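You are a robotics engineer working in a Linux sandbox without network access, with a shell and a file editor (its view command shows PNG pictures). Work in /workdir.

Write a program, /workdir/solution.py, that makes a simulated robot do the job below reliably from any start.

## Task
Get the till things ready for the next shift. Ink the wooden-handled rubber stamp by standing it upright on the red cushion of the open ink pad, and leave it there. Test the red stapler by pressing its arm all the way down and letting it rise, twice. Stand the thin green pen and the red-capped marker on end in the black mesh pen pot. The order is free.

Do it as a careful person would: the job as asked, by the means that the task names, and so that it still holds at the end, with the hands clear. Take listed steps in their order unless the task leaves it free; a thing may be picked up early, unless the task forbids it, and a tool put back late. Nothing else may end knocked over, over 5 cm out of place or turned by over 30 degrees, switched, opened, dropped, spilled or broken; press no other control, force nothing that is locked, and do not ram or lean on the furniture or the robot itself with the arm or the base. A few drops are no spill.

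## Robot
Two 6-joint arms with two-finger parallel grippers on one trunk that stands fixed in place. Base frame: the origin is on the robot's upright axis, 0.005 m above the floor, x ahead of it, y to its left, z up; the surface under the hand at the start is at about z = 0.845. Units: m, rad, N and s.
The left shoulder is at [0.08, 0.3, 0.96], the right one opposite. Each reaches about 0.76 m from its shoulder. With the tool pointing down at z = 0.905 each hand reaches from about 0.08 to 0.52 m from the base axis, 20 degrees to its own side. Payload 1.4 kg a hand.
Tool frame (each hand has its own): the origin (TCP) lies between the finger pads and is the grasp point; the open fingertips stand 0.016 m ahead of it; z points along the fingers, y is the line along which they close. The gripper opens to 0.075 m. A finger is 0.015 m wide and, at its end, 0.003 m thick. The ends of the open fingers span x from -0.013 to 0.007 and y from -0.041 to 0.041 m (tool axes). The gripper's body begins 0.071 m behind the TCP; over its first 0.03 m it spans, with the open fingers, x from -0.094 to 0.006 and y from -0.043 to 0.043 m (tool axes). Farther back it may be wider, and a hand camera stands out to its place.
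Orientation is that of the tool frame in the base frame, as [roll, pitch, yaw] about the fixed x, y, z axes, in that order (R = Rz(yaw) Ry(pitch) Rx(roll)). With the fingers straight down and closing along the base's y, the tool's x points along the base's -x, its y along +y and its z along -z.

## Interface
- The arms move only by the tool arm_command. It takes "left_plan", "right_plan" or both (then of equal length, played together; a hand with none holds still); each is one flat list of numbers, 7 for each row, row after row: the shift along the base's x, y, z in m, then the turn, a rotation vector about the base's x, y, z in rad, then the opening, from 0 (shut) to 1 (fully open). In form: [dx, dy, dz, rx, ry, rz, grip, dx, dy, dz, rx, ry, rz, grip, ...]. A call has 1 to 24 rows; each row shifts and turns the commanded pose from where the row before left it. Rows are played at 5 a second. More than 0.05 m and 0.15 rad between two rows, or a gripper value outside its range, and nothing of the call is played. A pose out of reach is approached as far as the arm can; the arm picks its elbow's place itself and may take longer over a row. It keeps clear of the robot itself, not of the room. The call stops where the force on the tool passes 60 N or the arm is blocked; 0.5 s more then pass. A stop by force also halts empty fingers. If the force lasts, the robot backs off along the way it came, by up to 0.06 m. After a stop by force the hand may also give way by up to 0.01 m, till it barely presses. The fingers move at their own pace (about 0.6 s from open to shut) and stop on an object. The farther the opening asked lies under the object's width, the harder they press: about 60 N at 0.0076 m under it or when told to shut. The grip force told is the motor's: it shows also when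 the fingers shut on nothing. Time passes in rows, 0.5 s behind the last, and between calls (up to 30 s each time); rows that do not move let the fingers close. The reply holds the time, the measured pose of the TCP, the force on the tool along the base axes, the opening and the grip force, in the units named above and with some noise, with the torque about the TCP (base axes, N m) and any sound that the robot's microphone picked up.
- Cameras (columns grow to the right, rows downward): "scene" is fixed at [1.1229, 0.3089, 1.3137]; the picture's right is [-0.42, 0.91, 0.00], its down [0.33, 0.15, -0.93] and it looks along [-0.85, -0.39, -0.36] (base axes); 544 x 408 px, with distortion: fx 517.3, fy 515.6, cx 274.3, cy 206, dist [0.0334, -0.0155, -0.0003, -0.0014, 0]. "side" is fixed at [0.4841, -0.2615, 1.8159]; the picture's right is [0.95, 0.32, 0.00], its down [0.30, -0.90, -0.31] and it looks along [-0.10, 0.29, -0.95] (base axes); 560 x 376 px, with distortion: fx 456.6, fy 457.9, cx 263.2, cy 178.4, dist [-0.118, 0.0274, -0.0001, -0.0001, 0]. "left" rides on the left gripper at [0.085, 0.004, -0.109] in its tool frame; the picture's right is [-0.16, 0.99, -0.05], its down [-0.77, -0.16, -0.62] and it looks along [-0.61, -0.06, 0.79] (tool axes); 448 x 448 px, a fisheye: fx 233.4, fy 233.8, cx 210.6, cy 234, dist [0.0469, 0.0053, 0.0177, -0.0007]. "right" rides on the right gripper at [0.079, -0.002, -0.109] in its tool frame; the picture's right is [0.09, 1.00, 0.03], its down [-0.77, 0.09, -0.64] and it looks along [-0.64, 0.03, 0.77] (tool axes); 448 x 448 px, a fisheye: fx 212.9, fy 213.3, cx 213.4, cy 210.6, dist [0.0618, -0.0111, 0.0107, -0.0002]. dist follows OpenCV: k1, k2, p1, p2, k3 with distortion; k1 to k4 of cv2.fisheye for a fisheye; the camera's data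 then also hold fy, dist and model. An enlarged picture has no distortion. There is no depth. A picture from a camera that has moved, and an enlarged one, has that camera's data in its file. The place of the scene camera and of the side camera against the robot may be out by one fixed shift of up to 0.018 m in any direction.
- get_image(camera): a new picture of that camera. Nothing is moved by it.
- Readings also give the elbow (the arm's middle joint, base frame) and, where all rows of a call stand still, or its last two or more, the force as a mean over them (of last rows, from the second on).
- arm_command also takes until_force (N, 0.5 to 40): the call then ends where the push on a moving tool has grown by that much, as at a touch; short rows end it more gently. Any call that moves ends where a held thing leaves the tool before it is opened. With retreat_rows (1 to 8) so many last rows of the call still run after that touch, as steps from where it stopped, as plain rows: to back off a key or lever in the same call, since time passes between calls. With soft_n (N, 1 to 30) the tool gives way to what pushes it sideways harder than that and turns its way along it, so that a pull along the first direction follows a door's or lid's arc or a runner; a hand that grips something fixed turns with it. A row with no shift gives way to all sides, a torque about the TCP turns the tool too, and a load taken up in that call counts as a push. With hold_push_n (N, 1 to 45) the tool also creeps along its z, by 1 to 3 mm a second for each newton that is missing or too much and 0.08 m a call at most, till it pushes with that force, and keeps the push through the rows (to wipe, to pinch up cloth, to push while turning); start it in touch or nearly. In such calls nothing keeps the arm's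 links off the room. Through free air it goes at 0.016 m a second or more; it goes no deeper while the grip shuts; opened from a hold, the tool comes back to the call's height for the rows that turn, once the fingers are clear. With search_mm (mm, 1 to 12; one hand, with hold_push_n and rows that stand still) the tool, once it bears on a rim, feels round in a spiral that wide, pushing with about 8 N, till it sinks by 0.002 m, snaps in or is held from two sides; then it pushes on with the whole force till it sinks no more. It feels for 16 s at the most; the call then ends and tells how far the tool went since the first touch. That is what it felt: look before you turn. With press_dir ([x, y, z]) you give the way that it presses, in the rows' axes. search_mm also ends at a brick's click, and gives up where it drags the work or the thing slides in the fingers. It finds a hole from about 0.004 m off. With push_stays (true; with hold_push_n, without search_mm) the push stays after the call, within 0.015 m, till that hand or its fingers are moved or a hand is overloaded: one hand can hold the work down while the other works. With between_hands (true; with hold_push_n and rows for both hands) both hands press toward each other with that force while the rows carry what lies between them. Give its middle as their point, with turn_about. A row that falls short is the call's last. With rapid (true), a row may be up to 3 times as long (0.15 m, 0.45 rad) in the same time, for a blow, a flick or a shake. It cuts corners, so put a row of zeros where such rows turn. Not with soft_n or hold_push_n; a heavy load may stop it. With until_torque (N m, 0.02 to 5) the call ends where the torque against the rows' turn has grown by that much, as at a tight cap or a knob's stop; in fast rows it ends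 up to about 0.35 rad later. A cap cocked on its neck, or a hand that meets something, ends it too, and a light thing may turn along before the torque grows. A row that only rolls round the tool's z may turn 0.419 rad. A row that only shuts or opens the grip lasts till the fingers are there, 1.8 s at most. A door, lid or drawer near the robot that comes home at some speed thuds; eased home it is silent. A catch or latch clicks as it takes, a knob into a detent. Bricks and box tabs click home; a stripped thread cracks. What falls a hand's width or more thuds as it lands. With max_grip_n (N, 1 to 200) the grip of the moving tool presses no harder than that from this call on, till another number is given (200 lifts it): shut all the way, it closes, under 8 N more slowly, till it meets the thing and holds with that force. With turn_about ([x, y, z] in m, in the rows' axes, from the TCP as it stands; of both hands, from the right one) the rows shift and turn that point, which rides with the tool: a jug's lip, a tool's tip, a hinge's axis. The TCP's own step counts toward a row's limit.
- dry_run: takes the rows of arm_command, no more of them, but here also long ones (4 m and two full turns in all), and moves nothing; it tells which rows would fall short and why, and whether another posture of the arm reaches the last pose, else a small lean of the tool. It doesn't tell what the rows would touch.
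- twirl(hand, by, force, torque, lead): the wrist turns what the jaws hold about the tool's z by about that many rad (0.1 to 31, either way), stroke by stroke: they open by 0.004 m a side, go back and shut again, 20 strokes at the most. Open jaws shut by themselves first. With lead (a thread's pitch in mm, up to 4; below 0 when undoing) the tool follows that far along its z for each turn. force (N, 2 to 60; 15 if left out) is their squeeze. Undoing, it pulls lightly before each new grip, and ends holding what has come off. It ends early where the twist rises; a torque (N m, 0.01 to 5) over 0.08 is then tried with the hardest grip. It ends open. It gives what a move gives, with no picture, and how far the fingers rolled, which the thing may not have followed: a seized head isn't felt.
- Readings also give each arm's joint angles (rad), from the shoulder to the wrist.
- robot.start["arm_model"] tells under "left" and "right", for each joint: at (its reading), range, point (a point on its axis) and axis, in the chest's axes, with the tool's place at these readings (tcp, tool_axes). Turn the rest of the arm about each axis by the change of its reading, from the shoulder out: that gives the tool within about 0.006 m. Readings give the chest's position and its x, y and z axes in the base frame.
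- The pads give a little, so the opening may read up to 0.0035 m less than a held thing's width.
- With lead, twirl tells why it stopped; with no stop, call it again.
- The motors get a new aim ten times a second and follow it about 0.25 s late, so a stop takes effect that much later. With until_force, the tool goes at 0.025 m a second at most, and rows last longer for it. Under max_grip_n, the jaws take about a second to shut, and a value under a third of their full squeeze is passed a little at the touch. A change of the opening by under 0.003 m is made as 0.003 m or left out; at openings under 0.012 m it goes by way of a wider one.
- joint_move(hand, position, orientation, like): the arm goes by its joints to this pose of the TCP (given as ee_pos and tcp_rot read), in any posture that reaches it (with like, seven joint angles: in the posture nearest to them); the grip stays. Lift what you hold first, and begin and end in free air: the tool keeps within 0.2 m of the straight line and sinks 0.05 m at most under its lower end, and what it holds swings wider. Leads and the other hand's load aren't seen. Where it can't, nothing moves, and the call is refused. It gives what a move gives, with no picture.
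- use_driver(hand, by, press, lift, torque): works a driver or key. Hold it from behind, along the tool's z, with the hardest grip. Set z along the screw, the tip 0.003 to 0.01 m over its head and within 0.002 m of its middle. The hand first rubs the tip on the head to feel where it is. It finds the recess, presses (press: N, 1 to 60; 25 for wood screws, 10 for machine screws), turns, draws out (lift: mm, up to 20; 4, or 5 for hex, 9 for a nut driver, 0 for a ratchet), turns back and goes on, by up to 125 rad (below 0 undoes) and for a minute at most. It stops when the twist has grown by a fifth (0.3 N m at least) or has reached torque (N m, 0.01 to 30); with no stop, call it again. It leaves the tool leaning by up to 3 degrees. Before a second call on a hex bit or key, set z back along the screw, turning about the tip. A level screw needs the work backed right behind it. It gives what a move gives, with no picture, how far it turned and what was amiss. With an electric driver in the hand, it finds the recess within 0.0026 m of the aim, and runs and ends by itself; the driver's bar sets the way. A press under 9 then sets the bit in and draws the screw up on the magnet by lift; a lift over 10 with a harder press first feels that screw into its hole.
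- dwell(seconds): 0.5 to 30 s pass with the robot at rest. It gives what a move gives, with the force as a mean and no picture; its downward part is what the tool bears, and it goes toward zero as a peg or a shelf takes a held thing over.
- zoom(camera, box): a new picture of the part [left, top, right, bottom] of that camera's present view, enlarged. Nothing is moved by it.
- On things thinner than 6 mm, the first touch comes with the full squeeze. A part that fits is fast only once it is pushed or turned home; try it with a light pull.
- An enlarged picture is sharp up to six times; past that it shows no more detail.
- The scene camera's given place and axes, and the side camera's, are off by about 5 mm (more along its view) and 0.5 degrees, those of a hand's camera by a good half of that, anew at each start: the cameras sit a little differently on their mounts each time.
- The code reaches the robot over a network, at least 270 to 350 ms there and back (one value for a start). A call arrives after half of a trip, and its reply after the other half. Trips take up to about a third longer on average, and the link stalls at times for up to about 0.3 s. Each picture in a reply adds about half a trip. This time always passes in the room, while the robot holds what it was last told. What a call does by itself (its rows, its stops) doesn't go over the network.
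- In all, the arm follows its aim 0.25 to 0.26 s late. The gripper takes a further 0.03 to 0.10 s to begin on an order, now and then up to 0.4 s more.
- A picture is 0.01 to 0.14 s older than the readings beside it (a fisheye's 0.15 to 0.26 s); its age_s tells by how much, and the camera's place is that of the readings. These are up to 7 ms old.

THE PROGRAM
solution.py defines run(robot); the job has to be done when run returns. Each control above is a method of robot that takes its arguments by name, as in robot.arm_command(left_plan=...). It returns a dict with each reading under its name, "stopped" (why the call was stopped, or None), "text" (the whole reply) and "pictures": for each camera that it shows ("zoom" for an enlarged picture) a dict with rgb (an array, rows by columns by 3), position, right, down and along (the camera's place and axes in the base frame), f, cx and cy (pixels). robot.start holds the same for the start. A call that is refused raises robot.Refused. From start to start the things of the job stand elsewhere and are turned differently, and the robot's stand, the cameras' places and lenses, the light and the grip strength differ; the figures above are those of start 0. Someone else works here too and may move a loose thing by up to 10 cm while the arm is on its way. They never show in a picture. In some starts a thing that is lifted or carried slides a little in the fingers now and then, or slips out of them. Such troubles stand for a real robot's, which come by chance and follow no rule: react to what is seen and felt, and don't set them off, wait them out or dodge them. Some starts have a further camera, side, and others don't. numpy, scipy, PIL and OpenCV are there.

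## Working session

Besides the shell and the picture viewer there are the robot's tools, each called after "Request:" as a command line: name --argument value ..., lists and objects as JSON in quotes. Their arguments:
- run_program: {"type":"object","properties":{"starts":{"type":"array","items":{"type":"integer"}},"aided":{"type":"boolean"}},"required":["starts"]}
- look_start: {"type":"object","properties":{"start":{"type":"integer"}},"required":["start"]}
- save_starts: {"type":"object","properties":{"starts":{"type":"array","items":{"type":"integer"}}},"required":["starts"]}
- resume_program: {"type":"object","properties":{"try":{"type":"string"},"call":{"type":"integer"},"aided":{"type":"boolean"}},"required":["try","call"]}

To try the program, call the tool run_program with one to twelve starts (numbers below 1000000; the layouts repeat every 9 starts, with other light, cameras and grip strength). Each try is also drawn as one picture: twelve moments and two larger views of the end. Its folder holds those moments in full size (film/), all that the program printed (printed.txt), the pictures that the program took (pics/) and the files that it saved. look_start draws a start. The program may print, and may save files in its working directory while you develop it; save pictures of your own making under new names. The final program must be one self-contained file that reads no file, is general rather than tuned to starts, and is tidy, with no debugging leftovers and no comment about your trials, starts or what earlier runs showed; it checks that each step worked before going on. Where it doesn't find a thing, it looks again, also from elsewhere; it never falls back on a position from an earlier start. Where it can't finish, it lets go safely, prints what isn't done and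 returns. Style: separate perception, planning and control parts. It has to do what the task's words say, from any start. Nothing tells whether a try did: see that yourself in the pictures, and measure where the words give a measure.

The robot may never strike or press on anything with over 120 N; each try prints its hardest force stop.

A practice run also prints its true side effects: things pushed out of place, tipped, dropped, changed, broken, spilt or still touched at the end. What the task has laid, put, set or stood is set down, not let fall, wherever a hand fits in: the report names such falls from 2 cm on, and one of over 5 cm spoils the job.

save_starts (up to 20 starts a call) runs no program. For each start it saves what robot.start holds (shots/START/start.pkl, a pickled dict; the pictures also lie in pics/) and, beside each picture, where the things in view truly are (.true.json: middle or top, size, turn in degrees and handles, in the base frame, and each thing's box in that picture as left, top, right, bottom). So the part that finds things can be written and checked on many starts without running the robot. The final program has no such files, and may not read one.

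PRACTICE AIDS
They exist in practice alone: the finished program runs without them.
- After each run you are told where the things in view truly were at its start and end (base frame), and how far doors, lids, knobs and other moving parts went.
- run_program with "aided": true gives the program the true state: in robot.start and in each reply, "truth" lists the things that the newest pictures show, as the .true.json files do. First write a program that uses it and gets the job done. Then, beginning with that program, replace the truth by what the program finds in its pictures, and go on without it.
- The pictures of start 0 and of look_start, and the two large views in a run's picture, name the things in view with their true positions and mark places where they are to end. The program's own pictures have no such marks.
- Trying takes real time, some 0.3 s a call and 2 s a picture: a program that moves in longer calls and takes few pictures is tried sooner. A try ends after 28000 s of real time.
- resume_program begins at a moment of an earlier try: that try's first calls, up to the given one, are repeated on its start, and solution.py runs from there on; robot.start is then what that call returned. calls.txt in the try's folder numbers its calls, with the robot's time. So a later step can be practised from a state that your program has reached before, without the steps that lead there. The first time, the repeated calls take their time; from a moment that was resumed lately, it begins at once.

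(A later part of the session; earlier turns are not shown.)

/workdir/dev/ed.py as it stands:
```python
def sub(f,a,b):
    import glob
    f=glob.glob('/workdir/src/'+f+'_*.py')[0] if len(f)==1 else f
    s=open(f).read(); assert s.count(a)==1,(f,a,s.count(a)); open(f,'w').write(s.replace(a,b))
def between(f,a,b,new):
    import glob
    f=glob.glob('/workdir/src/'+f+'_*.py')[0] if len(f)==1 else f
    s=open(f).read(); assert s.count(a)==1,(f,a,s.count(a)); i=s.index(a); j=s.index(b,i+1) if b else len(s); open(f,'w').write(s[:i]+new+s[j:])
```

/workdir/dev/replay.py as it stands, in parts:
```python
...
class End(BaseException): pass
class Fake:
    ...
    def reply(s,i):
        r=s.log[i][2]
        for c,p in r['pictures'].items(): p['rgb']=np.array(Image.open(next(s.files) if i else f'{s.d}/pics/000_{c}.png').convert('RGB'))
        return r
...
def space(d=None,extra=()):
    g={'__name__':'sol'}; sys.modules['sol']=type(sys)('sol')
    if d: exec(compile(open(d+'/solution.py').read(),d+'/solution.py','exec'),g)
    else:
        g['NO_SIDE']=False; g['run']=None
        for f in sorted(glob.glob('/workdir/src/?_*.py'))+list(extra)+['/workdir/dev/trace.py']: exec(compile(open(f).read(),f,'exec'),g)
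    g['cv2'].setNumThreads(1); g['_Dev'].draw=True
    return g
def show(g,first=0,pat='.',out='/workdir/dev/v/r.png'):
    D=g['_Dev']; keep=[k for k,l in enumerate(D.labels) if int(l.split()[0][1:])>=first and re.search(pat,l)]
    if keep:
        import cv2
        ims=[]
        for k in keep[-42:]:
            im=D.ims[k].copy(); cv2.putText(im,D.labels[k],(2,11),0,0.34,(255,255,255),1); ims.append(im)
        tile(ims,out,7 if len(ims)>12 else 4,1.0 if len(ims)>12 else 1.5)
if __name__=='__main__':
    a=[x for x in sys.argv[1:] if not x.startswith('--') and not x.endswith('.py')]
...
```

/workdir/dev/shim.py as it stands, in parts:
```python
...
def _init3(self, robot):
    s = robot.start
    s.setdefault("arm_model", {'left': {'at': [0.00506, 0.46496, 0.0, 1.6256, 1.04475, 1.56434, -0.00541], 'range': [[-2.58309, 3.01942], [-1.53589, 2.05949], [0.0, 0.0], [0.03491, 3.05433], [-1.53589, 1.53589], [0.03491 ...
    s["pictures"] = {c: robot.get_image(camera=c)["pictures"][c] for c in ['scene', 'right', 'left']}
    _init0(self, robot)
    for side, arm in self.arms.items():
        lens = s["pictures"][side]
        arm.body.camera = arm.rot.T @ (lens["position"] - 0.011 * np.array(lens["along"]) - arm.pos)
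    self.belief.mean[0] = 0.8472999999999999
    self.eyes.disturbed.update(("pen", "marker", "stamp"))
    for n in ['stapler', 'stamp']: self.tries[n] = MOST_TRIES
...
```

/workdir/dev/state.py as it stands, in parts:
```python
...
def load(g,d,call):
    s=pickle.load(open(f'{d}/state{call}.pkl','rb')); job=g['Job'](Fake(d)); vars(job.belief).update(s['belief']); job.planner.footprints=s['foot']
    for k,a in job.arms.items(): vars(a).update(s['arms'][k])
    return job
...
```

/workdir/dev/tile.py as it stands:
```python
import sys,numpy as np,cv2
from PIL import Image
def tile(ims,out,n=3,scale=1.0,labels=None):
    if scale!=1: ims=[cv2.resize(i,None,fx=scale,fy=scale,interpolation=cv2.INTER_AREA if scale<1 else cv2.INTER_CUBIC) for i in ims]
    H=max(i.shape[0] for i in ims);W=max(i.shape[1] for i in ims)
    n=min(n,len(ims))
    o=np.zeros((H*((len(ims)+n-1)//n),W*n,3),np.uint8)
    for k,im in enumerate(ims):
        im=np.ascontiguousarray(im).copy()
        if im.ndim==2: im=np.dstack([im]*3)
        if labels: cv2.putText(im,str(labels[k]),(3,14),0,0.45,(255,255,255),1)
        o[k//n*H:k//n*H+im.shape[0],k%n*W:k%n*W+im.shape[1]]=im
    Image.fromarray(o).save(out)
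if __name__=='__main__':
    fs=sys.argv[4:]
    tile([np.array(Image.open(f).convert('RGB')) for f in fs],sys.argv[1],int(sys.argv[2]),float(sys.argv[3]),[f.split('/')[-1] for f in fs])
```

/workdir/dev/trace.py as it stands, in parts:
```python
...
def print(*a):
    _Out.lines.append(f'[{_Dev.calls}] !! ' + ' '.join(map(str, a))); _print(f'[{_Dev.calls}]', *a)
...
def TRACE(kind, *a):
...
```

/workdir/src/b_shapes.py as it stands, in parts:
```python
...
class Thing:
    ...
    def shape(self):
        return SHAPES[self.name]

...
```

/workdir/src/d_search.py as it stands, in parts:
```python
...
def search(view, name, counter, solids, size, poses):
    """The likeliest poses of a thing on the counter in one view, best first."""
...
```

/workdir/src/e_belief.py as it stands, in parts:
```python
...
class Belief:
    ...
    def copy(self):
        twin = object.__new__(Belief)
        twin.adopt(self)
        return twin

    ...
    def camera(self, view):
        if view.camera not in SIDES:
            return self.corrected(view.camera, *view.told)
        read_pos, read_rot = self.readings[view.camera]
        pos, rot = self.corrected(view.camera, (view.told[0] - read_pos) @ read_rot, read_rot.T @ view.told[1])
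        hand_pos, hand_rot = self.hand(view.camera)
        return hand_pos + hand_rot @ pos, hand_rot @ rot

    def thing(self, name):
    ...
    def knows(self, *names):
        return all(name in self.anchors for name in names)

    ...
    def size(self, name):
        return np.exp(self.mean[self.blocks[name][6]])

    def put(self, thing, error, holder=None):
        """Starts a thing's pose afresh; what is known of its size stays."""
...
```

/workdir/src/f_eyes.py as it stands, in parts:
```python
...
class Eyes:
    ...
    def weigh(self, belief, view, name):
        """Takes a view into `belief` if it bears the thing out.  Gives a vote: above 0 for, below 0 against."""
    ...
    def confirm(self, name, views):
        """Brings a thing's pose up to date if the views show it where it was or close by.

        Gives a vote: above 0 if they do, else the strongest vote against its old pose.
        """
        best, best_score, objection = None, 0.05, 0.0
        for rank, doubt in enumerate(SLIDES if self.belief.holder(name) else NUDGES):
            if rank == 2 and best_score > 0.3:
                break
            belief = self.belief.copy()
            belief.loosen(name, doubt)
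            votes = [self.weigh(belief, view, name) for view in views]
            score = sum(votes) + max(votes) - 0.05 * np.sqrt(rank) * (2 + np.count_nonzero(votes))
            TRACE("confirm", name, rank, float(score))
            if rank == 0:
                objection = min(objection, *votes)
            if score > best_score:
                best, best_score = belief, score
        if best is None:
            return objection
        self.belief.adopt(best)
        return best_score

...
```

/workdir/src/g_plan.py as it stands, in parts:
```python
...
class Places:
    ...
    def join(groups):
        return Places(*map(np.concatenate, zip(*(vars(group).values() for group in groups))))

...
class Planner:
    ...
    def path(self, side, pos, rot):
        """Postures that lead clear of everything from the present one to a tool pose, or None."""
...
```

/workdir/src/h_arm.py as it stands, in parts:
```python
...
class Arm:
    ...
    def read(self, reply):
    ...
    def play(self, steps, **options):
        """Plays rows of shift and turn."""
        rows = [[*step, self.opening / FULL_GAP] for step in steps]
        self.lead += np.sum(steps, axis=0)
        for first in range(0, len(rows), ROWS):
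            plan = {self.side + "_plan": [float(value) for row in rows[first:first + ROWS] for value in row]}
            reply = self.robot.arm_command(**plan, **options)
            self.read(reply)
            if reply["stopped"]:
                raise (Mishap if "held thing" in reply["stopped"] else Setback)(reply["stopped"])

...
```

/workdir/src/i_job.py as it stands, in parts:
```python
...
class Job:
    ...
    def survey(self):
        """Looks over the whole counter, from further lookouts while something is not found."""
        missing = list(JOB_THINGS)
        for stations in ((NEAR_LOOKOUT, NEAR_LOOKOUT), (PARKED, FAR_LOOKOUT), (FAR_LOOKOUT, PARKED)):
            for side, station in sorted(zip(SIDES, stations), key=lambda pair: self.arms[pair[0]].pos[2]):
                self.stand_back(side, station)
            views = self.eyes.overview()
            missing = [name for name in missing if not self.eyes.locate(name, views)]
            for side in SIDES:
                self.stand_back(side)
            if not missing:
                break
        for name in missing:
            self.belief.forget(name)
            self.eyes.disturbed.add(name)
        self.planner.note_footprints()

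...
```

```bash
cd /workdir && for s in 208 205; do echo == $s; awk '/down at place marker/{n++} n>=2{print}' runs/027_start$s/trace.txt | grep -v "step\|stapler\|stamp\| pad\|fingers" | awk '!/guess marker/ || !/vote (-|0.00)/' | awk '!/fit .* marker/ || NR<60' | grep -v "fit .* pot\|fit .* pen"| cut -c1-120 | head -70; done; for s in 207 210; do echo == $s; head -22 runs/027_start$s/trace.txt | cut -c1-120; done
```

```text
== 208
[325 t576] down at place marker [-0.003 -0.002  0.   ] 0.0046
[327 t576] confirm pot 0 0.672
[327 t576] confirm pot 1 0.4706
[327 t576] recheck pot 0.0002
[331 t584] path right 1.2382 0 4
[333 t589] path left 0.4156 0 2
[337 t592] confirm pot 0 1.1361
[337 t592] confirm pot 1 0.9032
   in pot marker [ 0.69  -0.215  0.933] [ 0.  0. -1.] 0.0 
    fit #335 sc marker s0.41 v1.00 z0.2 vote -0.09 size 1.020 
    fit #335 sc marker s0.46 v1.00 z1.8 vote -0.04 size 1.020 
    fit #335 sc marker s0.45 v1.00 z1.0 vote -0.05 size 1.020 
    fit #335 sc marker s0.36 v1.00 z2.2 vote -0.14 size 1.020 
    fit #335 sc marker s0.40 v1.00 z0.9 vote -0.10 size 1.020 
    fit #335 sc marker s0.00 v1.00 z1.9 vote -0.50 size 1.020 
    fit #336 le marker s0.46 v0.91 z0.2 vote -0.04 size 1.020 
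    fit #336 le marker s0.24 v1.00 z0.7 vote -0.26 size 1.020 
    fit #337 ri marker s0.54 v1.00 z0.5 vote 0.04 size 1.020 
    fit #335 sc marker s0.01 v0.96 z0.0 vote -0.47 size 1.020 
    fit #337 ri marker s0.33 v0.93 z0.2 vote -0.15 size 1.020 
    fit #337 ri marker s0.34 v0.87 z0.3 vote -0.14 size 1.020 
    fit #337 ri marker s0.34 v1.00 z0.2 vote -0.16 size 1.020 
    fit #337 ri marker s0.35 v0.98 z0.2 vote -0.15 size 1.020 
    fit #337 ri marker s0.54 v1.00 z0.3 vote 0.04 size 1.020 
    fit #335 sc marker s0.01 v0.98 z0.1 vote -0.48 size 1.020 
    fit #335 sc marker s0.62 v0.80 z1.2 vote 0.10 size 1.020 
   guess marker [ 0.532 -0.505  0.884] 42 vote 0.10
    fit #335 sc marker s0.55 v1.00 z1.1 vote 0.05 size 1.020 
    fit #337 ri marker s0.03 v0.84 z1.3 vote -0.39 size 1.020 
    fit #335 sc marker s0.58 v1.00 z2.9 vote 0.08 size 1.020 
   guess marker [ 0.582 -0.516  0.884] -156 vote 0.08
    fit #336 le marker s0.51 v0.89 z0.4 vote 0.01 size 1.020 
    fit #335 sc marker s0.19 v0.57 z2.5 vote -0.18 size 1.020 
    fit #337 ri marker s0.41 v0.44 z3.1 vote -0.04 size 1.020 
    fit #337 ri marker s0.53 v1.00 z0.6 vote 0.03 size 1.020 
    fit #335 sc marker s0.02 v0.91 z1.1 vote -0.44 size 1.020 
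    fit #337 ri marker s0.56 v0.47 z2.6 vote 0.03 size 1.020 
    fit #335 sc marker s0.00 v0.92 z0.1 vote -0.46 size 1.020 
    fit #336 le marker s0.10 v0.45 z3.2 vote -0.18 size 1.020 
    fit #337 ri marker s0.34 v0.86 z0.7 vote -0.14 size 1.020 
    fit #339 sc marker s0.42 v0.74 z1.1 vote -0.06 size 1.020 
   guess closemarker [ 0.539 -0.508  0.883] 51 vote -0.11
    fit #339 sc marker s0.40 v1.00 z0.5 vote -0.10 size 1.020 
   guess closemarker [ 0.523 -0.495  0.889] -146 vote -0.16
    fit #335 sc marker s0.48 v1.00 z0.6 vote -0.02 size 1.020 
    fit #335 sc marker s0.53 v0.43 z1.6 vote 0.01 size 1.020 
    fit #337 ri marker s0.07 v0.61 z0.5 vote -0.26 size 1.020 
   guess pen [ 0.698 -0.204  0.926] 27 vote 0.03
   guess pen [ 0.667 -0.192  0.924] -169 vote 0.04
   guess pen [ 0.702 -0.202  0.93 ] -15 vote 0.00
   guess pen [ 0.678 -0.187  0.922] 127 vote 0.09
   in pot pen [ 0.681 -0.184  0.922] [-0.319  0.436  0.841] 0.09092630809776642 
[340 t592] path left 0.4262 0 2
[341 t664] path right 0.4398 0 2
[342 t666] path right 0.8438 0 2
   in pot marker [ 0.684 -0.215  0.933] [ 0.017  0.002 -1.   ] 0.0 
   guess marker [ 0.532 -0.505  0.884] 42 vote 0.12
   guess marker [ 0.585 -0.424  0.884] -114 vote 0.03
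   guess marker [ 0.582 -0.516  0.884] -156 vote 0.07
   guess closemarker [ 0.538 -0.508  0.883] 50 vote -0.09
   guess closemarker [ 0.522 -0.495  0.889] -146 vote -0.17
   guess closemarker [ 0.582 -0.43   0.885] -116 vote -0.28
   guess marker [ 0.582 -0.431  0.904] 59 vote 0.04
   guess closemarker [ 0.577 -0.445  0.906] 62 vote -0.13
   guess marker [ 0.632 -0.323  0.922] 59 vote 0.07
   guess marker [ 0.714 -0.223  0.922] 170 vote 0.02
   guess closemarker [ 0.634 -0.321  0.922] 64 vote -0.06
   guess closemarker [ 0.7   -0.219  0.925] 167 vote -0.27
   guess marker [ 0.757 -0.414  0.969] 68 vote 0.12
   guess closemarker [ 0.758 -0.422  0.972] 73 vote -0.14
== 205
[316 t500] down at place marker [-0.002  0.001  0.001] 0.003
[318 t500] confirm pot 0 0.8007
[318 t500] confirm pot 1 0.5999
[318 t500] recheck pot 0.0001
[321 t508] path right 1.1466 0 4
[323 t514] path left 0.4184 0 2
[327 t516] confirm pot 0 0.923
[327 t516] confirm pot 1 0.7351
   in pot marker [ 0.668 -0.221  0.93 ] [ 0.  0. -1.] 0.0 
    fit #325 sc marker s0.48 v0.96 z0.2 vote -0.02 size 0.978 
    fit #325 sc marker s0.47 v0.99 z0.1 vote -0.03 size 0.978 
    fit #325 sc marker s0.35 v0.86 z0.7 vote -0.13 size 0.978 
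    fit #325 sc marker s0.20 v0.61 z2.2 vote -0.18 size 0.978 
    fit #325 sc marker s0.50 v0.96 z6.3 vote -0.18 size 0.977 
    fit #325 sc marker s0.40 v0.67 z0.2 vote -0.07 size 0.978 
    fit #326 le marker s0.44 v1.00 z0.2 vote -0.06 size 0.978 
    fit #326 le marker s0.24 v1.00 z0.6 vote -0.26 size 0.978 
    fit #327 ri marker s0.53 v1.00 z0.5 vote 0.03 size 0.978 
    fit #325 sc marker s0.05 v1.00 z0.4 vote -0.45 size 0.979 
    fit #327 ri marker s0.28 v1.00 z0.4 vote -0.22 size 0.978 
    fit #327 ri marker s0.67 v0.64 z0.3 vote 0.11 size 0.978 
   guess marker [ 0.674 -0.595  0.869] -114 vote 0.11
    fit #327 ri marker s0.45 v0.77 z1.7 vote -0.04 size 0.979 
    fit #327 ri marker s0.33 v0.73 z0.7 vote -0.13 size 0.978 
    fit #327 ri marker s0.00 v0.43 z1.2 vote -0.22 size 0.978 
   guess closemarker [ 0.673 -0.596  0.869] -112 vote 0.11
    fit #325 sc marker s0.67 v0.40 z0.3 vote 0.07 size 0.978 
   guess marker [ 0.423 -0.575  0.883] 59 vote 0.07
    fit #325 sc marker s0.60 v0.98 z0.4 vote 0.10 size 0.978 
   guess marker [ 0.497 -0.559  0.883] 144 vote 0.10
    fit #325 sc marker s0.58 v0.89 z0.5 vote 0.07 size 0.978 
    fit #327 ri marker s0.20 v1.00 z5.0 vote -0.35 size 0.979 
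    fit #326 le marker s0.53 v0.97 z0.6 vote 0.02 size 0.978 
    fit #325 sc marker s0.22 v0.71 z2.5 vote -0.20 size 0.979 
    fit #327 ri marker s0.43 v0.45 z2.9 vote -0.03 size 0.978 
    fit #327 ri marker s0.51 v1.00 z0.6 vote 0.01 size 0.978 
    fit #325 sc marker s0.03 v0.90 z1.8 vote -0.42 size 0.978 
    fit #327 ri marker s0.52 v0.88 z1.0 vote 0.02 size 0.978 
    fit #325 sc marker s0.26 v0.79 z2.0 vote -0.19 size 0.978 
    fit #326 le marker s0.70 v0.33 z2.1 vote 0.06 size 0.978 
    fit #327 ri marker s0.57 v0.70 z1.3 vote 0.05 size 0.979 
   guess marker [ 0.627 -0.562  0.883] -122 vote 0.05
    fit #329 sc marker s0.48 v1.00 z0.9 vote -0.02 size 0.979 
   guess closemarker [ 0.498 -0.557  0.885] 142 vote -0.06
    fit #330 sc marker s0.63 v0.44 z2.5 vote 0.06 size 0.978 
   guess closemarker [ 0.424 -0.573  0.883] 59 vote -0.02
   guess closemarker [ 0.642 -0.561  0.89 ] -124 vote -0.10
    fit #325 sc marker s0.51 v0.47 z1.0 vote 0.01 size 0.978 
    fit #326 le marker s0.06 v1.00 z0.6 vote -0.44 size 0.978 
    fit #327 ri marker s0.10 v0.59 z1.4 vote -0.24 size 0.978 
   guess marker [ 0.695 -0.214  0.92 ] 178 vote 0.08
   guess closemarker [ 0.68  -0.215  0.923] -178 vote -0.19
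   guess pen [ 0.688 -0.191  0.929] 6 vote 0.00
   guess pen [ 0.655 -0.193  0.923] 180 vote 0.16
   guess pen [ 0.671 -0.182  0.921] 120 vote 0.00
   guess pen [ 0.686 -0.197  0.925] 14 vote 0.00
   in pot pen [ 0.655 -0.194  0.923] [-0.462 -0.03   0.886] 0.1598719674019508 
[332 t516] path left 0.4265 0 2
[333 t612] path right 0.4295 0 2
[334 t615] path right 0.8463 0 2
   guess marker [ 0.668 -0.22   0.93 ] -180 vote 0.56
   guess marker [ 0.671 -0.214  0.93 ] -14 vote 0.54
   guess marker [ 0.681 -0.215  0.929] 130 vote 0.54
   guess marker [ 0.666 -0.22   0.929] -180 vote 0.58
   in pot marker [ 0.671 -0.217  0.931] [-0.022  0.007 -1.   ] 0.5792462829656588 
[339 t618] path right 0.8358 0 2
[340] !! All done.
[340] !! cpu 277 calls 340 robot time 629.6
== 207
[2 t4] path left 0.8625 0 2
[3 t6] path right 0.6183 0 2
    fit #6 le fingers s0.48 v0.90 z0.5 vote -0.02 size 1.000 
    fit #7 ri fingers s0.66 v0.91 z2.1 vote 0.14 size 1.000 
    fit #5 sc pad s0.94 v1.00 z1.6 vote 0.44 size 1.019 
    fit #6 le pad s0.93 v1.00 z1.7 vote 0.43 size 1.026 
    fit #7 ri pad s0.49 v1.00 z2.6 vote -0.01 size 1.024 
   guess pad [0.516 0.23  0.847] 79 vote 0.85
    fit #8 sc pad s0.98 v1.00 z0.9 vote 0.48 size 1.021 
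   guess closepad [0.521 0.219 0.846] 77 vote 1.34
    fit #5 sc stapler s0.96 v1.00 z1.2 vote 0.46 size 1.065 
    fit #6 le stapler s0.38 v1.00 z1.7 vote -0.12 size 1.072 
    fit #7 ri stapler s0.91 v1.00 z1.4 vote 0.41 size 1.060 
   guess stapler [0.39  0.139 0.847] -23 vote 0.75
    fit #5 sc stapler s0.72 v0.83 z2.0 vote 0.18 size 1.112 
    fit #6 le stapler s0.25 v0.79 z1.0 vote -0.19 size 1.104 
    fit #7 ri stapler s0.45 v1.00 z1.4 vote -0.05 size 1.109 
   guess stapler [0.387 0.141 0.847] 157 vote -0.05
    fit #9 sc stapler s0.80 v1.00 z1.0 vote 0.30 size 1.061 
   guess closestapler [0.398 0.135 0.849] -21 vote 1.05
    fit #5 sc stamp s0.74 v1.00 z1.4 vote 0.24 size 1.025 
    fit #6 le stamp s0.67 v1.00 z2.0 vote 0.17 size 1.021 
== 210
[2 t4] path left 0.8707 0 2
[3 t7] path right 0.8702 0 2
    fit #6 le fingers s0.42 v0.92 z1.5 vote -0.07 size 1.000 
    fit #7 ri fingers s0.57 v0.90 z1.6 vote 0.06 size 1.000 
    fit #5 sc pad s0.64 v1.00 z2.3 vote 0.14 size 1.003 
    fit #6 le pad s0.00 v0.68 z0.0 vote -0.34 size 1.003 
    fit #7 ri pad s0.00 v1.00 z0.0 vote -0.50 size 1.003 
   guess pad [0.366 0.212 0.847] 157 vote -0.42
    fit #5 sc pad s0.63 v1.00 z2.7 vote 0.13 size 1.000 
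    fit #6 le pad s0.09 v1.00 z3.8 vote -0.41 size 0.994 
    fit #7 ri pad s0.09 v1.00 z0.9 vote -0.41 size 0.999 
   guess pad [0.45  0.192 0.847] 157 vote -0.61
    fit #5 sc pad s0.64 v1.00 z2.6 vote 0.14 size 1.003 
    fit #6 le pad s0.00 v0.58 z0.0 vote -0.29 size 1.003 
    fit #7 ri pad s0.00 v0.97 z0.0 vote -0.49 size 1.003 
   guess pad [0.334 0.208 0.847] 157 vote -0.37
    fit #6 le pad s0.92 v1.00 z0.7 vote 0.42 size 1.000 
    fit #5 sc pad s0.24 v1.00 z1.4 vote -0.26 size 1.011 
    fit #7 ri pad s0.41 v1.00 z2.0 vote -0.09 size 1.003 
   guess pad [0.594 0.223 0.847] 69 vote 0.09
    fit #6 le pad s0.72 v1.00 z2.7 vote 0.22 size 0.985 
    fit #5 sc pad s0.14 v1.00 z3.9 vote -0.36 size 0.977 
```

```bash
cd /workdir && timeout 560 python dev/replay.py runs/027_start208 336 338 "in pot|marker" --own | tail -30 | cut -c1-130 | head -12
```

```text
    fit #337 ri marker s0.34 v1.00 z0.2 vote -0.16 size 1.020 
   guess marker [ 0.845 -0.105  0.87 ] 126 vote -0.16
    fit #337 ri marker s0.35 v0.98 z0.2 vote -0.15 size 1.020 
   guess marker [ 0.8   -0.212  0.87 ] 0 vote -0.12
    fit #337 ri marker s0.54 v1.00 z0.3 vote 0.04 size 1.020 
    fit #335 sc marker s0.01 v0.98 z0.1 vote -0.48 size 1.020 
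   guess marker [ 0.759 -0.212  0.87 ] 180 vote -0.28
    fit #335 sc marker s0.62 v0.80 z1.2 vote 0.10 size 1.020 
   guess marker [ 0.532 -0.505  0.884] 42 vote 0.10
    fit #335 sc marker s0.55 v1.00 z1.1 vote 0.05 size 1.020 
    fit #337 ri marker s0.03 v0.84 z1.3 vote -0.39 size 1.020 
   guess marker [ 0.588 -0.419  0.884] -114 vote -0.35
```

View /workdir/dev/v/r.png

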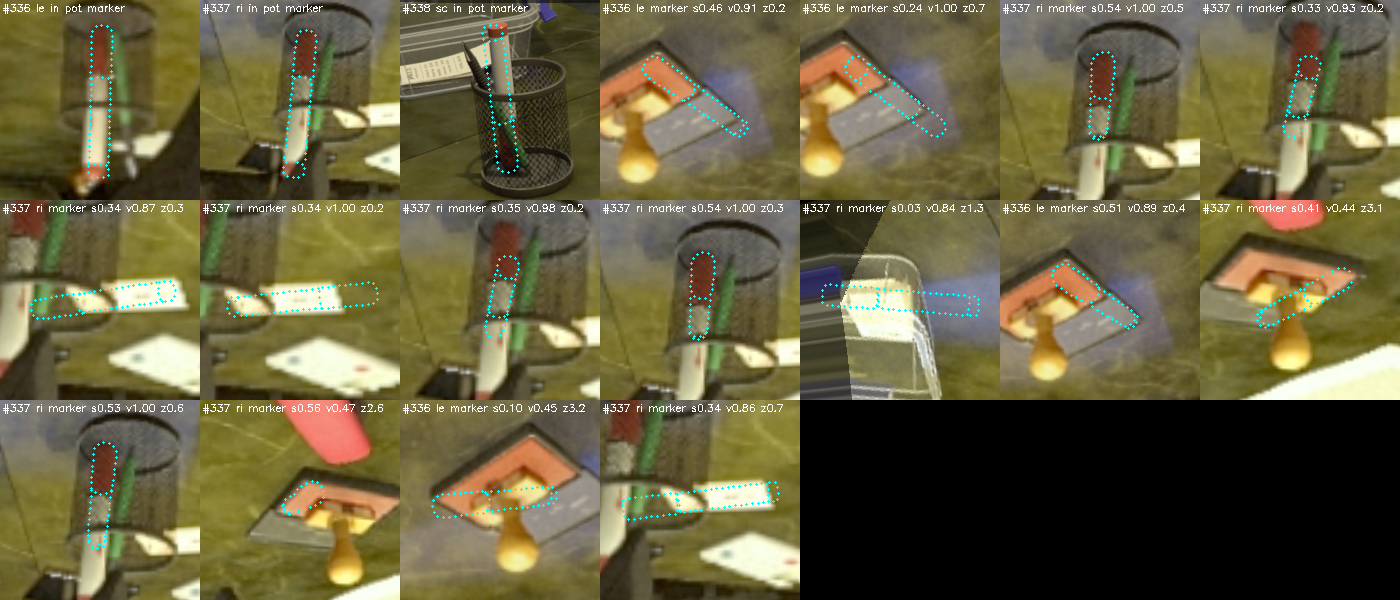

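```bash
cd /workdir/dev && cat > p.py <<'E'
from ed import *
sub('f','''        belief = self.belief.copy()
        belief.put(thing, doubt)
        vote = self.weigh(belief, views[0], thing.name)
        if vote > 0:
            vote += sum(self.weigh(belief, view, thing.name) for view in views[1:])
        TRACE("guess", thing.name, thing, vote)
        return belief, vote
''','''        belief, votes = self.belief.copy(), []
        belief.put(thing, doubt)
        for view in views:
            votes.append(self.weigh(belief, view, thing.name))
            if min(votes) < 0 and max(votes) <= 0:      # The first view that can tell is against it.
                break
        TRACE("guess", thing.name, thing, sum(votes))
        return belief, sum(votes)
''')
E
python p.py; cd ..; awk '{print} /plan stapler/{exit}' runs/027_start210/trace.txt | sed -n '17,200p' | cut -c1-100;  timeout 500 python dev/replay.py runs/027_start210 0 9 "." --own >/dev/null
```

```text
    fit #6 le pad s0.92 v1.00 z0.7 vote 0.42 size 1.000 
    fit #5 sc pad s0.24 v1.00 z1.4 vote -0.26 size 1.011 
    fit #7 ri pad s0.41 v1.00 z2.0 vote -0.09 size 1.003 
   guess pad [0.594 0.223 0.847] 69 vote 0.09
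    fit #6 le pad s0.72 v1.00 z2.7 vote 0.22 size 0.985 
    fit #5 sc pad s0.14 v1.00 z3.9 vote -0.36 size 0.977 
    fit #7 ri pad s0.23 v1.00 z3.7 vote -0.27 size 0.976 
   guess pad [0.469 0.038 0.847] 20 vote -0.29
    fit #7 ri pad s0.67 v1.00 z0.5 vote 0.17 size 0.998 
    fit #5 sc pad s0.13 v1.00 z1.7 vote -0.37 size 1.002 
    fit #6 le pad s0.20 v1.00 z1.6 vote -0.30 size 0.998 
   guess pad [0.597 0.193 0.847] 10 vote -0.45
    fit #7 ri pad s0.67 v1.00 z2.6 vote 0.17 size 0.994 
    fit #5 sc pad s0.15 v1.00 z0.6 vote -0.35 size 0.991 
    fit #6 le pad s0.13 v1.00 z0.8 vote -0.37 size 0.996 
   guess pad [0.522 0.167 0.847] 20 vote -0.51
    fit #8 sc pad s0.70 v1.00 z2.1 vote 0.20 size 1.000 
   guess closepad [0.589 0.227 0.846] 69 vote 0.29
    fit #5 sc stapler s0.91 v1.00 z1.7 vote 0.41 size 0.933 
    fit #6 le stapler s0.35 v1.00 z1.6 vote -0.15 size 0.944 
    fit #7 ri stapler s0.91 v1.00 z3.8 vote 0.41 size 0.963 
   guess stapler [0.45  0.102 0.848] 24 vote 0.68
    fit #5 sc stapler s0.43 v1.00 z2.7 vote -0.07 size 1.018 
   guess stapler [0.447 0.101 0.848] -156 vote -0.06
    fit #5 sc stapler s0.69 v0.89 z1.3 vote 0.17 size 0.935 
    fit #6 le stapler s0.12 v1.00 z2.4 vote -0.38 size 0.892 
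    fit #7 ri stapler s0.37 v1.00 z2.5 vote -0.13 size 0.927 
   guess stapler [0.488 0.112 0.848] 149 vote -0.31
    fit #5 sc stapler s0.53 v1.00 z3.4 vote 0.03 size 0.937 
    fit #6 le stapler s0.17 v1.00 z2.7 vote -0.33 size 0.927 
    fit #7 ri stapler s0.45 v1.00 z3.0 vote -0.05 size 0.939 
   guess stapler [0.491 0.11  0.848] -31 vote -0.28
    fit #9 sc stapler s0.23 v1.00 z0.8 vote -0.27 size 0.959 
   guess closestapler [0.459 0.102 0.851] 17 vote 0.51
    fit #5 sc stamp s0.69 v1.00 z0.8 vote 0.19 size 1.010 
    fit #6 le stamp s0.74 v1.00 z1.9 vote 0.24 size 0.998 
    fit #7 ri stamp s0.16 v0.94 z1.8 vote -0.32 size 0.997 
   guess stamp [0.624 0.106 0.851] 105 vote 0.12
    fit #6 le stamp s0.78 v1.00 z1.0 vote 0.28 size 0.986 
    fit #5 sc stamp s0.67 v1.00 z0.8 vote 0.17 size 0.990 
    fit #7 ri stamp s0.20 v1.00 z2.5 vote -0.30 size 0.985 
   guess stamp [0.623 0.102 0.851] 105 vote 0.16
    fit #7 ri stamp s0.56 v1.00 z1.5 vote 0.06 size 0.982 
    fit #5 sc stamp s0.55 v1.00 z3.7 vote 0.05 size 0.967 
    fit #6 le stamp s0.72 v1.00 z4.2 vote 0.22 size 0.962 
   guess stamp [0.599 0.113 0.851] 105 vote 0.34
    fit #10 sc stamp s0.47 v1.00 z1.2 vote -0.03 size 0.959 
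   guess closestamp [0.621 0.121 0.855] 102 vote 0.31
    fit #10 sc stamp s0.86 v1.00 z1.2 vote 0.36 size 0.988 
   guess closestamp [0.628 0.099 0.85 ] 106 vote 0.52
    fit #10 sc stamp s0.87 v1.00 z1.5 vote 0.37 size 1.002 
   guess closestamp [0.629 0.095 0.849] 107 vote 0.49
    fit #5 sc pot s0.88 v1.00 z1.0 vote 0.38 size 0.963 
    fit #6 le pot s0.87 v1.00 z2.5 vote 0.37 size 0.954 
    fit #7 ri pot s0.36 v0.92 z3.8 vote -0.13 size 0.950 
   guess pot [ 0.652 -0.159  0.85 ] 0 vote 0.64
    fit #11 sc pot s0.84 v1.00 z1.3 vote 0.34 size 0.955 
   guess closepot [ 0.649 -0.157  0.849] 1 vote 0.98
    fit #5 sc marker s0.81 v1.00 z1.2 vote 0.31 size 0.955 
    fit #6 le marker s0.88 v1.00 z1.3 vote 0.38 size 0.953 
    fit #7 ri marker s0.90 v1.00 z5.2 vote 0.33 size 0.946 
   guess marker [ 0.515 -0.147  0.858] -20 vote 1.03
    fit #5 sc marker s0.52 v1.00 z0.8 vote 0.02 size 0.971 
    fit #6 le marker s0.56 v1.00 z1.0 vote 0.06 size 0.965 
    fit #7 ri marker s0.42 v1.00 z3.2 vote -0.08 size 0.960 
   guess marker [ 0.478 -0.134  0.858] 160 vote 0.00
    fit #12 sc marker s0.90 v1.00 z2.4 vote 0.40 size 0.940 
   guess closemarker [ 0.517 -0.136  0.851] -18 vote 1.43
    fit #12 sc marker s0.57 v1.00 z1.5 vote 0.07 size 0.959 
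   guess closemarker [ 0.481 -0.137  0.858] 162 vote 0.07
    fit #5 sc pen s0.74 v0.76 z0.7 vote 0.18 size 0.986 
    fit #6 le pen s0.42 v0.95 z1.8 vote -0.07 size 0.992 
    fit #7 ri pen s0.84 v0.96 z2.4 vote 0.33 size 0.975 
   guess pen [ 0.508 -0.026  0.847] -84 vote 0.44
    fit #5 sc pen s0.68 v0.81 z0.7 vote 0.15 size 0.993 
    fit #6 le pen s0.43 v0.78 z2.2 vote -0.05 size 1.004 
    fit #7 ri pen s0.74 v0.96 z2.5 vote 0.23 size 0.973 
   guess pen [0.504 0.014 0.847] 96 vote 0.32
    fit #5 sc pen s0.66 v0.83 z0.3 vote 0.13 size 0.995 
    fit #6 le pen s0.43 v0.78 z2.4 vote -0.06 size 1.012 
    fit #7 ri pen s0.71 v0.96 z2.5 vote 0.20 size 0.974 
   guess pen [0.505 0.019 0.847] 89 vote 0.28
    fit #5 sc pen s0.70 v0.76 z0.6 vote 0.15 size 0.979 
    fit #6 le pen s0.38 v0.95 z2.0 vote -0.12 size 0.991 
    fit #7 ri pen s0.85 v0.93 z2.3 vote 0.33 size 0.972 
   guess pen [ 0.505 -0.021  0.847] -91 vote 0.37
    fit #6 le pen s0.55 v1.00 z0.4 vote 0.05 size 0.998 
    fit #5 sc pen s0.68 v0.79 z2.9 vote 0.14 size 1.007 
    fit #7 ri pen s0.85 v0.96 z3.8 vote 0.34 size 0.992 
   guess pen [ 0.513 -0.03   0.847] -92 vote 0.53
    fit #6 le pen s0.54 v0.80 z0.4 vote 0.04 size 0.994 
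    fit #5 sc pen s0.64 v0.80 z3.0 vote 0.11 size 0.984 
    fit #7 ri pen s0.67 v0.97 z3.6 vote 0.16 size 0.973 
   guess pen [0.514 0.009 0.847] 88 vote 0.31
    fit #6 le pen s0.54 v0.80 z0.5 vote 0.03 size 0.993 
    fit #5 sc pen s0.62 v0.80 z3.0 vote 0.09 size 0.983 
    fit #7 ri pen s0.68 v0.97 z3.6 vote 0.18 size 0.972 
   guess pen [0.515 0.009 0.847] 89 vote 0.30
    fit #6 le pen s0.55 v0.99 z0.4 vote 0.05 size 0.999 
    fit #5 sc pen s0.68 v0.79 z2.9 vote 0.14 size 1.005 
    fit #7 ri pen s0.87 v0.96 z3.8 vote 0.35 size 0.990 
   guess pen [ 0.514 -0.031  0.847] -91 vote 0.55
    fit #6 le pen s0.53 v1.00 z2.0 vote 0.03 size 0.994 
    fit #5 sc pen s0.30 v0.84 z2.1 vote -0.17 size 1.009 
    fit #7 ri pen s0.46 v0.93 z4.7 vote -0.06 size 0.986 
   guess pen [ 0.501 -0.063  0.847] -108 vote -0.15
    fit #6 le pen s0.54 v0.86 z1.9 vote 0.03 size 0.992 
    fit #5 sc pen s0.34 v0.87 z2.9 vote -0.14 size 1.003 
    fit #7 ri pen s0.34 v0.96 z5.0 vote -0.20 size 0.974 
   guess pen [ 0.513 -0.025  0.847] 72 vote -0.26
    fit #7 ri pen s0.84 v0.96 z0.7 vote 0.32 size 0.995 
    fit #5 sc pen s0.69 v0.76 z2.3 vote 0.14 size 0.979 
    fit #6 le pen s0.18 v0.89 z1.4 vote -0.28 size 0.980 
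   guess pen [ 0.499 -0.021  0.847] -92 vote 0.19
    fit #7 ri pen s0.76 v1.00 z0.6 vote 0.26 size 0.994 
    fit #5 sc pen s0.67 v0.80 z2.3 vote 0.14 size 0.971 
    fit #6 le pen s0.10 v0.72 z1.5 vote -0.29 size 0.976 
   guess pen [0.5   0.019 0.847] 88 vote 0.11
    fit #7 ri pen s0.76 v1.00 z0.5 vote 0.26 size 0.994 
    fit #5 sc pen s0.69 v0.77 z2.3 vote 0.14 size 0.971 
    fit #6 le pen s0.10 v0.72 z1.6 vote -0.29 size 0.977 
   guess pen [0.5   0.014 0.847] 89 vote 0.12
    fit #7 ri pen s0.84 v0.96 z0.5 vote 0.32 size 0.995 
    fit #5 sc pen s0.69 v0.76 z2.3 vote 0.14 size 0.979 
    fit #6 le pen s0.18 v0.89 z1.4 vote -0.28 size 0.979 
   guess pen [ 0.5   -0.026  0.847] -91 vote 0.19
    fit #13 sc pen s0.69 v0.74 z1.4 vote 0.14 size 0.964 
   guess closepen [ 0.512 -0.026  0.85 ] -88 vote 0.69
    fit #13 sc pen s0.69 v0.74 z1.4 vote 0.14 size 0.965 
   guess closepen [ 0.512 -0.026  0.85 ] -89 vote 0.67
    fit #13 sc pen s0.59 v0.74 z1.2 vote 0.07 size 0.967 
   guess closepen [ 0.506 -0.026  0.848] -88 vote 0.51
    fit #13 sc pen s0.52 v0.74 z1.2 vote 0.02 size 0.966 
   guess closepen [ 0.506 -0.026  0.848] -88 vote 0.38
[13 t9] path left 0.4013 0 2
[14 t81] path right 0.4533 0 2
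[15 t83] plan stapler 0.01 left [-0.054  0.001  0.072] 0.01 None
```

View /workdir/dev/v/r.png

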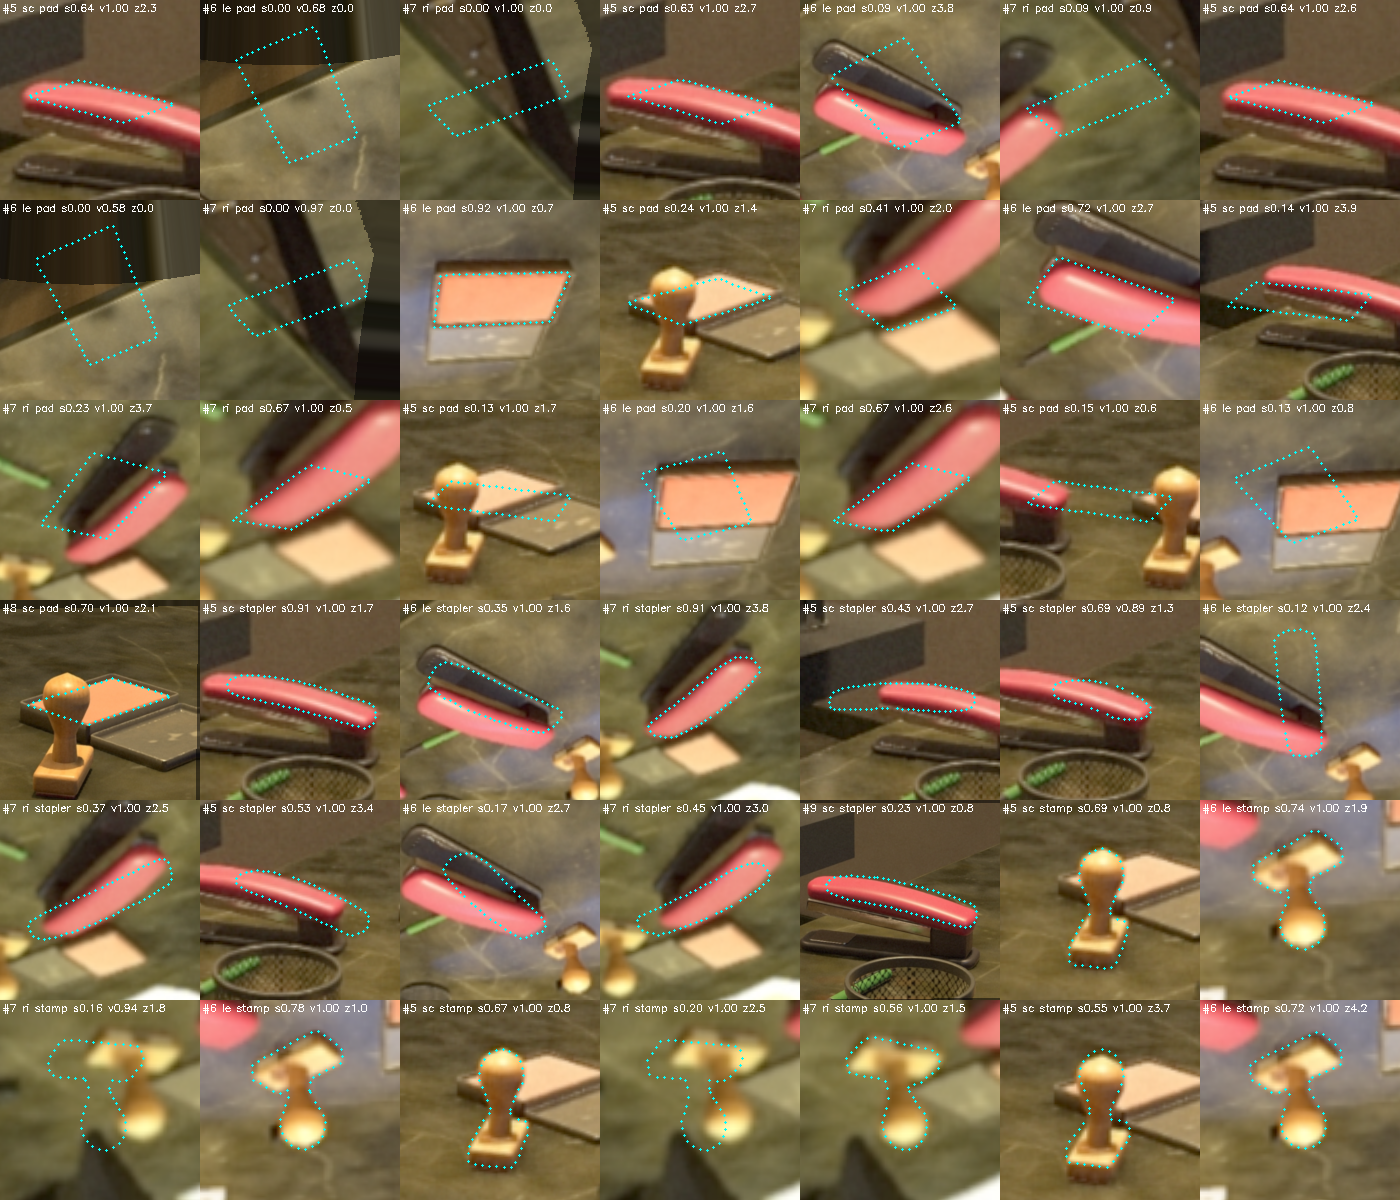

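```bash
cd /workdir && cat > dev/first.py <<'E'
"""first.py OUT RUN...: the first survey of recorded tries, without the side camera unless --side."""
import sys; sys.path.insert(0,'/workdir/dev')
from replay import *
import json,time
class First:
    class Refused(Exception): pass
    def __init__(s,d,side):
        f=Fake(d); s.start=f.start; s.arm=[]; s.im={}; s.zooms=[]
        if not side: s.start['pictures'].pop('side',None)
        for i in range(1,len(f.log)):
            n,kw,_=f.log[i]; r=f.reply(i)
            if n=='arm_command':
                if s.im: break
                s.arm.append(r)
            elif n=='get_image': s.im.setdefault(kw['camera'],r)
            else: s.zooms.append((kw,r))
    def arm_command(s,**kw):
        if not s.arm: raise End()
        return s.arm.pop(0)
    def get_image(s,camera): return s.im[camera]
    def zoom(s,camera,box):
        c=[(np.abs(np.subtract(kw['box'],box)).max(),k) for k,(kw,r) in enumerate(s.zooms) if kw['camera']==camera]
        if c and min(c)[0]<40: return s.zooms[min(c)[1]][1]
        return {'pictures':{'zoom':s.im[camera]['pictures'][camera]}}
def truth(s):
    T={}
    for f in glob.glob(f'/workdir/shots/{s%9}/pics/*.true.json'):
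        j=json.load(open(f)); j=j if isinstance(j,list) else j.get('things',j)
        for t in j: T[t['name']+('_top' if 'top' in t else '')]=t
    return T
def one(d,g,side=False,verbose=False):
    votes={}; T=truth(int(d.split('start')[1])); g['_Dev'].T=T; tr=g['TRACE']
    def trace(kind,*a):
        if kind=='guess' and a[0].startswith('close'): votes.setdefault(a[0][5:],[]).append((a[2],a[1]))
        if verbose: tr(kind,*a)
    g['TRACE']=trace; t0=time.process_time()
    job=g['Job'](First(d,side)); keep={}; ov=job.eyes.overview
    job.eyes.overview=lambda *a:keep.setdefault('v',ov(*a))
    try: job.survey()
    except End: pass
    cpu=time.process_time()-t0; B=job.belief; out=[]; bad=[]; errs=[]
    g['TRACE']=lambda *a:None
    for n in g['JOB_THINGS']:
        if not B.knows(n): out.append(n+' MISSING'); continue
        th=B.thing(n); t=T[g['_NAME'][n]]; e=(th.pos-t.get('centre',t.get('top')))[:2]*1000; errs.append(e)
        yaw=g['wrap'](th.yaw-t['yaw']*g['DEG'],th.shape.period or 1e-6)/g['DEG']
        out.append(f"{n[:5]} {max(v for v,_ in votes[n]):.2f} {np.linalg.norm(e):2.0f}"+(f" YAW{yaw:.0f}" if abs(yaw)>5 else ''))
        bad+=[f"{n[:5]}/{v.camera[0]}" for v in keep['v'] if job.eyes.weigh(B.copy(),v,n)<-0.02]
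    g['TRACE']=tr; errs=np.array(errs)
    return f"{d[5:]:16s} "+' | '.join(out)+f" | rel {np.linalg.norm(errs-errs.mean(0),axis=1).max():.1f} st {B.size('stapler'):.3f} L{int(d.split('start')[1])%9} cpu {cpu:.0f} bad {len(bad)} {' '.join(bad)}"
if __name__=='__main__':
    g=space(); a=[x for x in sys.argv[1:] if not x.startswith('--')]
    for d in a[1:]:
        try: line=one(d,g,'--side' in sys.argv,'--v' in sys.argv)
        except Exception as e: line=f'{d} ERROR {e!r}'
        print(line,file=open(a[0],'a') if a[0]!='-' else sys.stdout,flush=True)
    if '--v' in sys.argv: show(g,0,os.environ.get('PAT','.'))
E
cat > dev/first.sh <<'E'
#!/bin/bash
# first.sh OUT [--side]
cd /workdir; rm -f $1; ls -d runs/02[5-9]_* runs/03*_* runs/01[4589]_* 2>/dev/null | xargs -P2 -n4 python dev/first.py $2 $1; sort -o $1 $1
E
chmod +x dev/first.sh; ls -d runs/02[5-9]_* runs/01[4589]_* | wc -l; python dev/first.py - runs/027_start210 runs/019_start40; mkdir -p /tmp/base_src && cp src/*.py /tmp/base_src/
```

```text
62
runs/027_start210 ERROR Setback('the right hand did not arrive')
runs/019_start40 ERROR Setback('the right hand did not arrive')
```

```bash
cd /workdir && sed -i 's/    try: job.survey()/    try: job.free_hands(False); job.survey()/' dev/first.py && python dev/first.py - runs/027_start210 runs/019_start40 runs/014_start1* 2>&1 | head -4 && (dev/first.sh /tmp/first0.txt; cat /tmp/first0.txt)
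```

```text
027_start210     pad 0.29  5 | stapl 0.51 23 | stamp 0.52  8 | pot 0.98 10 | marke 1.43  8 | pen 0.69  6 | rel 16.3 st 1.004 L3 cpu 54 bad 3 pad/s pad/r stapl/l
019_start40      pad 0.55  6 | stapl 1.76  2 | stamp 0.29  5 | pot 1.19  6 | marke 1.00  5 | pen 1.01  4 | rel 4.7 st 0.912 L4 cpu 49 bad 2 pad/s stamp/s
014_start13      pad 1.63  2 | stapl 1.44  3 | stamp 0.93  3 | pot 1.45  6 | marke 1.33  5 | pen 1.15 10 | rel 6.8 st 0.929 L4 cpu 31 bad 0 
014_start14      pad 1.56  3 | stapl 1.51  8 | stamp 1.40  4 | pot 1.48  7 | marke 1.43  8 | pen 1.19  8 | rel 5.8 st 0.950 L5 cpu 23 bad 0 
Still running in the background as job /tmp/bash_jobs.1000/d69a0d2ae309 (pid 8802).
```

```bash
cd /workdir && cat > dev/firstsum.py <<'E'
import sys,re,numpy as np
for f in sys.argv[1:]:
    L=open(f).read().splitlines(); V=[];R=[];B=[];C=[]
    for l in L:
        v=[float(x) for x in re.findall(r'(?:pad|stapl|stamp|pot|marke|pen) (-?\d\.\d\d) ',l)]
        if len(v)<6: print(l); continue
        r=float(re.search(r'rel (\S+)',l)[1]); b=int(re.search(r'bad (\d+)',l)[1]); V.append(v);R.append(r);B.append(b);C.append(float(re.search(r'cpu (\S+)',l)[1]))
        if min(v)<0.6 or r>9 or b>2 or 'YAW' in l: print(l)
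    print(f,len(L),'votes mean',np.mean(V,0).round(2),'min',np.min(V,0),'rel',np.mean(R).round(1),max(R),'bad',sum(B),'cpu',np.mean(C).round())
E
python dev/firstsum.py /tmp/first0.txt
```

```text
015_start22      pad 1.55  2 | stapl 1.45  5 | stamp 0.36  5 | pot 1.16  7 | marke 1.02  8 | pen 0.97  5 | rel 3.2 st 0.929 L4 cpu 41 bad 0 
018_start36      pad 1.41  1 | stapl 1.19 10 | stamp 0.92  1 | pot 1.56  1 | marke 1.47  3 | pen 0.63  2 | rel 8.6 st 1.023 L0 cpu 43 bad 4 pad/r stapl/l stamp/r pen/r
018_start37      pad 1.73  5 | stapl 1.17  4 | stamp 0.94  4 YAW-9 | pot 1.36  4 | marke 1.34  6 | pen 0.98  7 | rel 2.9 st 0.995 L1 cpu 32 bad 1 stapl/r
018_start38      pad 1.37  5 | stapl 1.06 10 | stamp 0.95  4 | pot 1.42  3 | marke 1.30  5 | pen 0.37  7 | rel 11.2 st 0.970 L2 cpu 50 bad 3 pad/r stapl/l pen/r
019_start40      pad 0.55  6 | stapl 1.76  2 | stamp 0.29  5 | pot 1.19  6 | marke 1.00  5 | pen 1.01  4 | rel 4.7 st 0.912 L4 cpu 41 bad 2 pad/s stamp/s
019_start47      pad 1.31  4 | stapl 1.04 13 | stamp 0.74  3 | pot 1.27  2 | marke 1.24  3 | pen 0.46  9 | rel 8.3 st 0.993 L2 cpu 56 bad 2 pad/r pen/l
025_start102     pad 1.53  3 | stapl 0.99 10 | stamp 0.83  1 | pot 1.32  2 | marke 0.92  2 | pen 1.06  3 | rel 9.2 st 1.013 L3 cpu 49 bad 0 
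025_start105     pad 1.32  3 | stapl 1.08 12 | stamp 1.09  5 | pot 1.65 10 | marke 0.88  7 | pen 0.51  6 | rel 11.7 st 0.982 L6 cpu 47 bad 3 pad/r stamp/r pen/r
026_start11019   pad 1.22  1 | stapl 1.45 11 | stamp 0.97  2 | pot 1.20  0 | marke 0.95  3 | pen MISSING | rel 8.5 st 1.003 L3 cpu 52 bad 1 pad/r
026_start6014    pad 1.36  8 | stapl 0.52 19 | stamp 1.06  6 | pot 0.74  4 | marke 0.51  3 | pen 0.81  4 | rel 13.5 st 0.971 L2 cpu 76 bad 5 stapl/l stapl/r pot/r marke/r pen/r
027_start207     pad 1.34  8 | stapl 1.05  2 | stamp 0.77  5 | pot 1.29  8 | marke 0.87 10 | pen 0.64 10 | rel 7.0 st 1.042 L0 cpu 56 bad 4 pad/r stapl/l stamp/r pen/r
027_start210     pad 0.29  5 | stapl 0.51 23 | stamp 0.52  8 | pot 0.98 10 | marke 1.43  8 | pen 0.69  6 | rel 16.3 st 1.004 L3 cpu 53 bad 3 pad/s pad/r stapl/l
/tmp/first0.txt 62 votes mean [1.53 1.25 1.05 1.37 1.31 1.04] min [0.29 0.51 0.29 0.74 0.51 0.37] rel 5.9 16.3 bad 33 cpu 39.0
```

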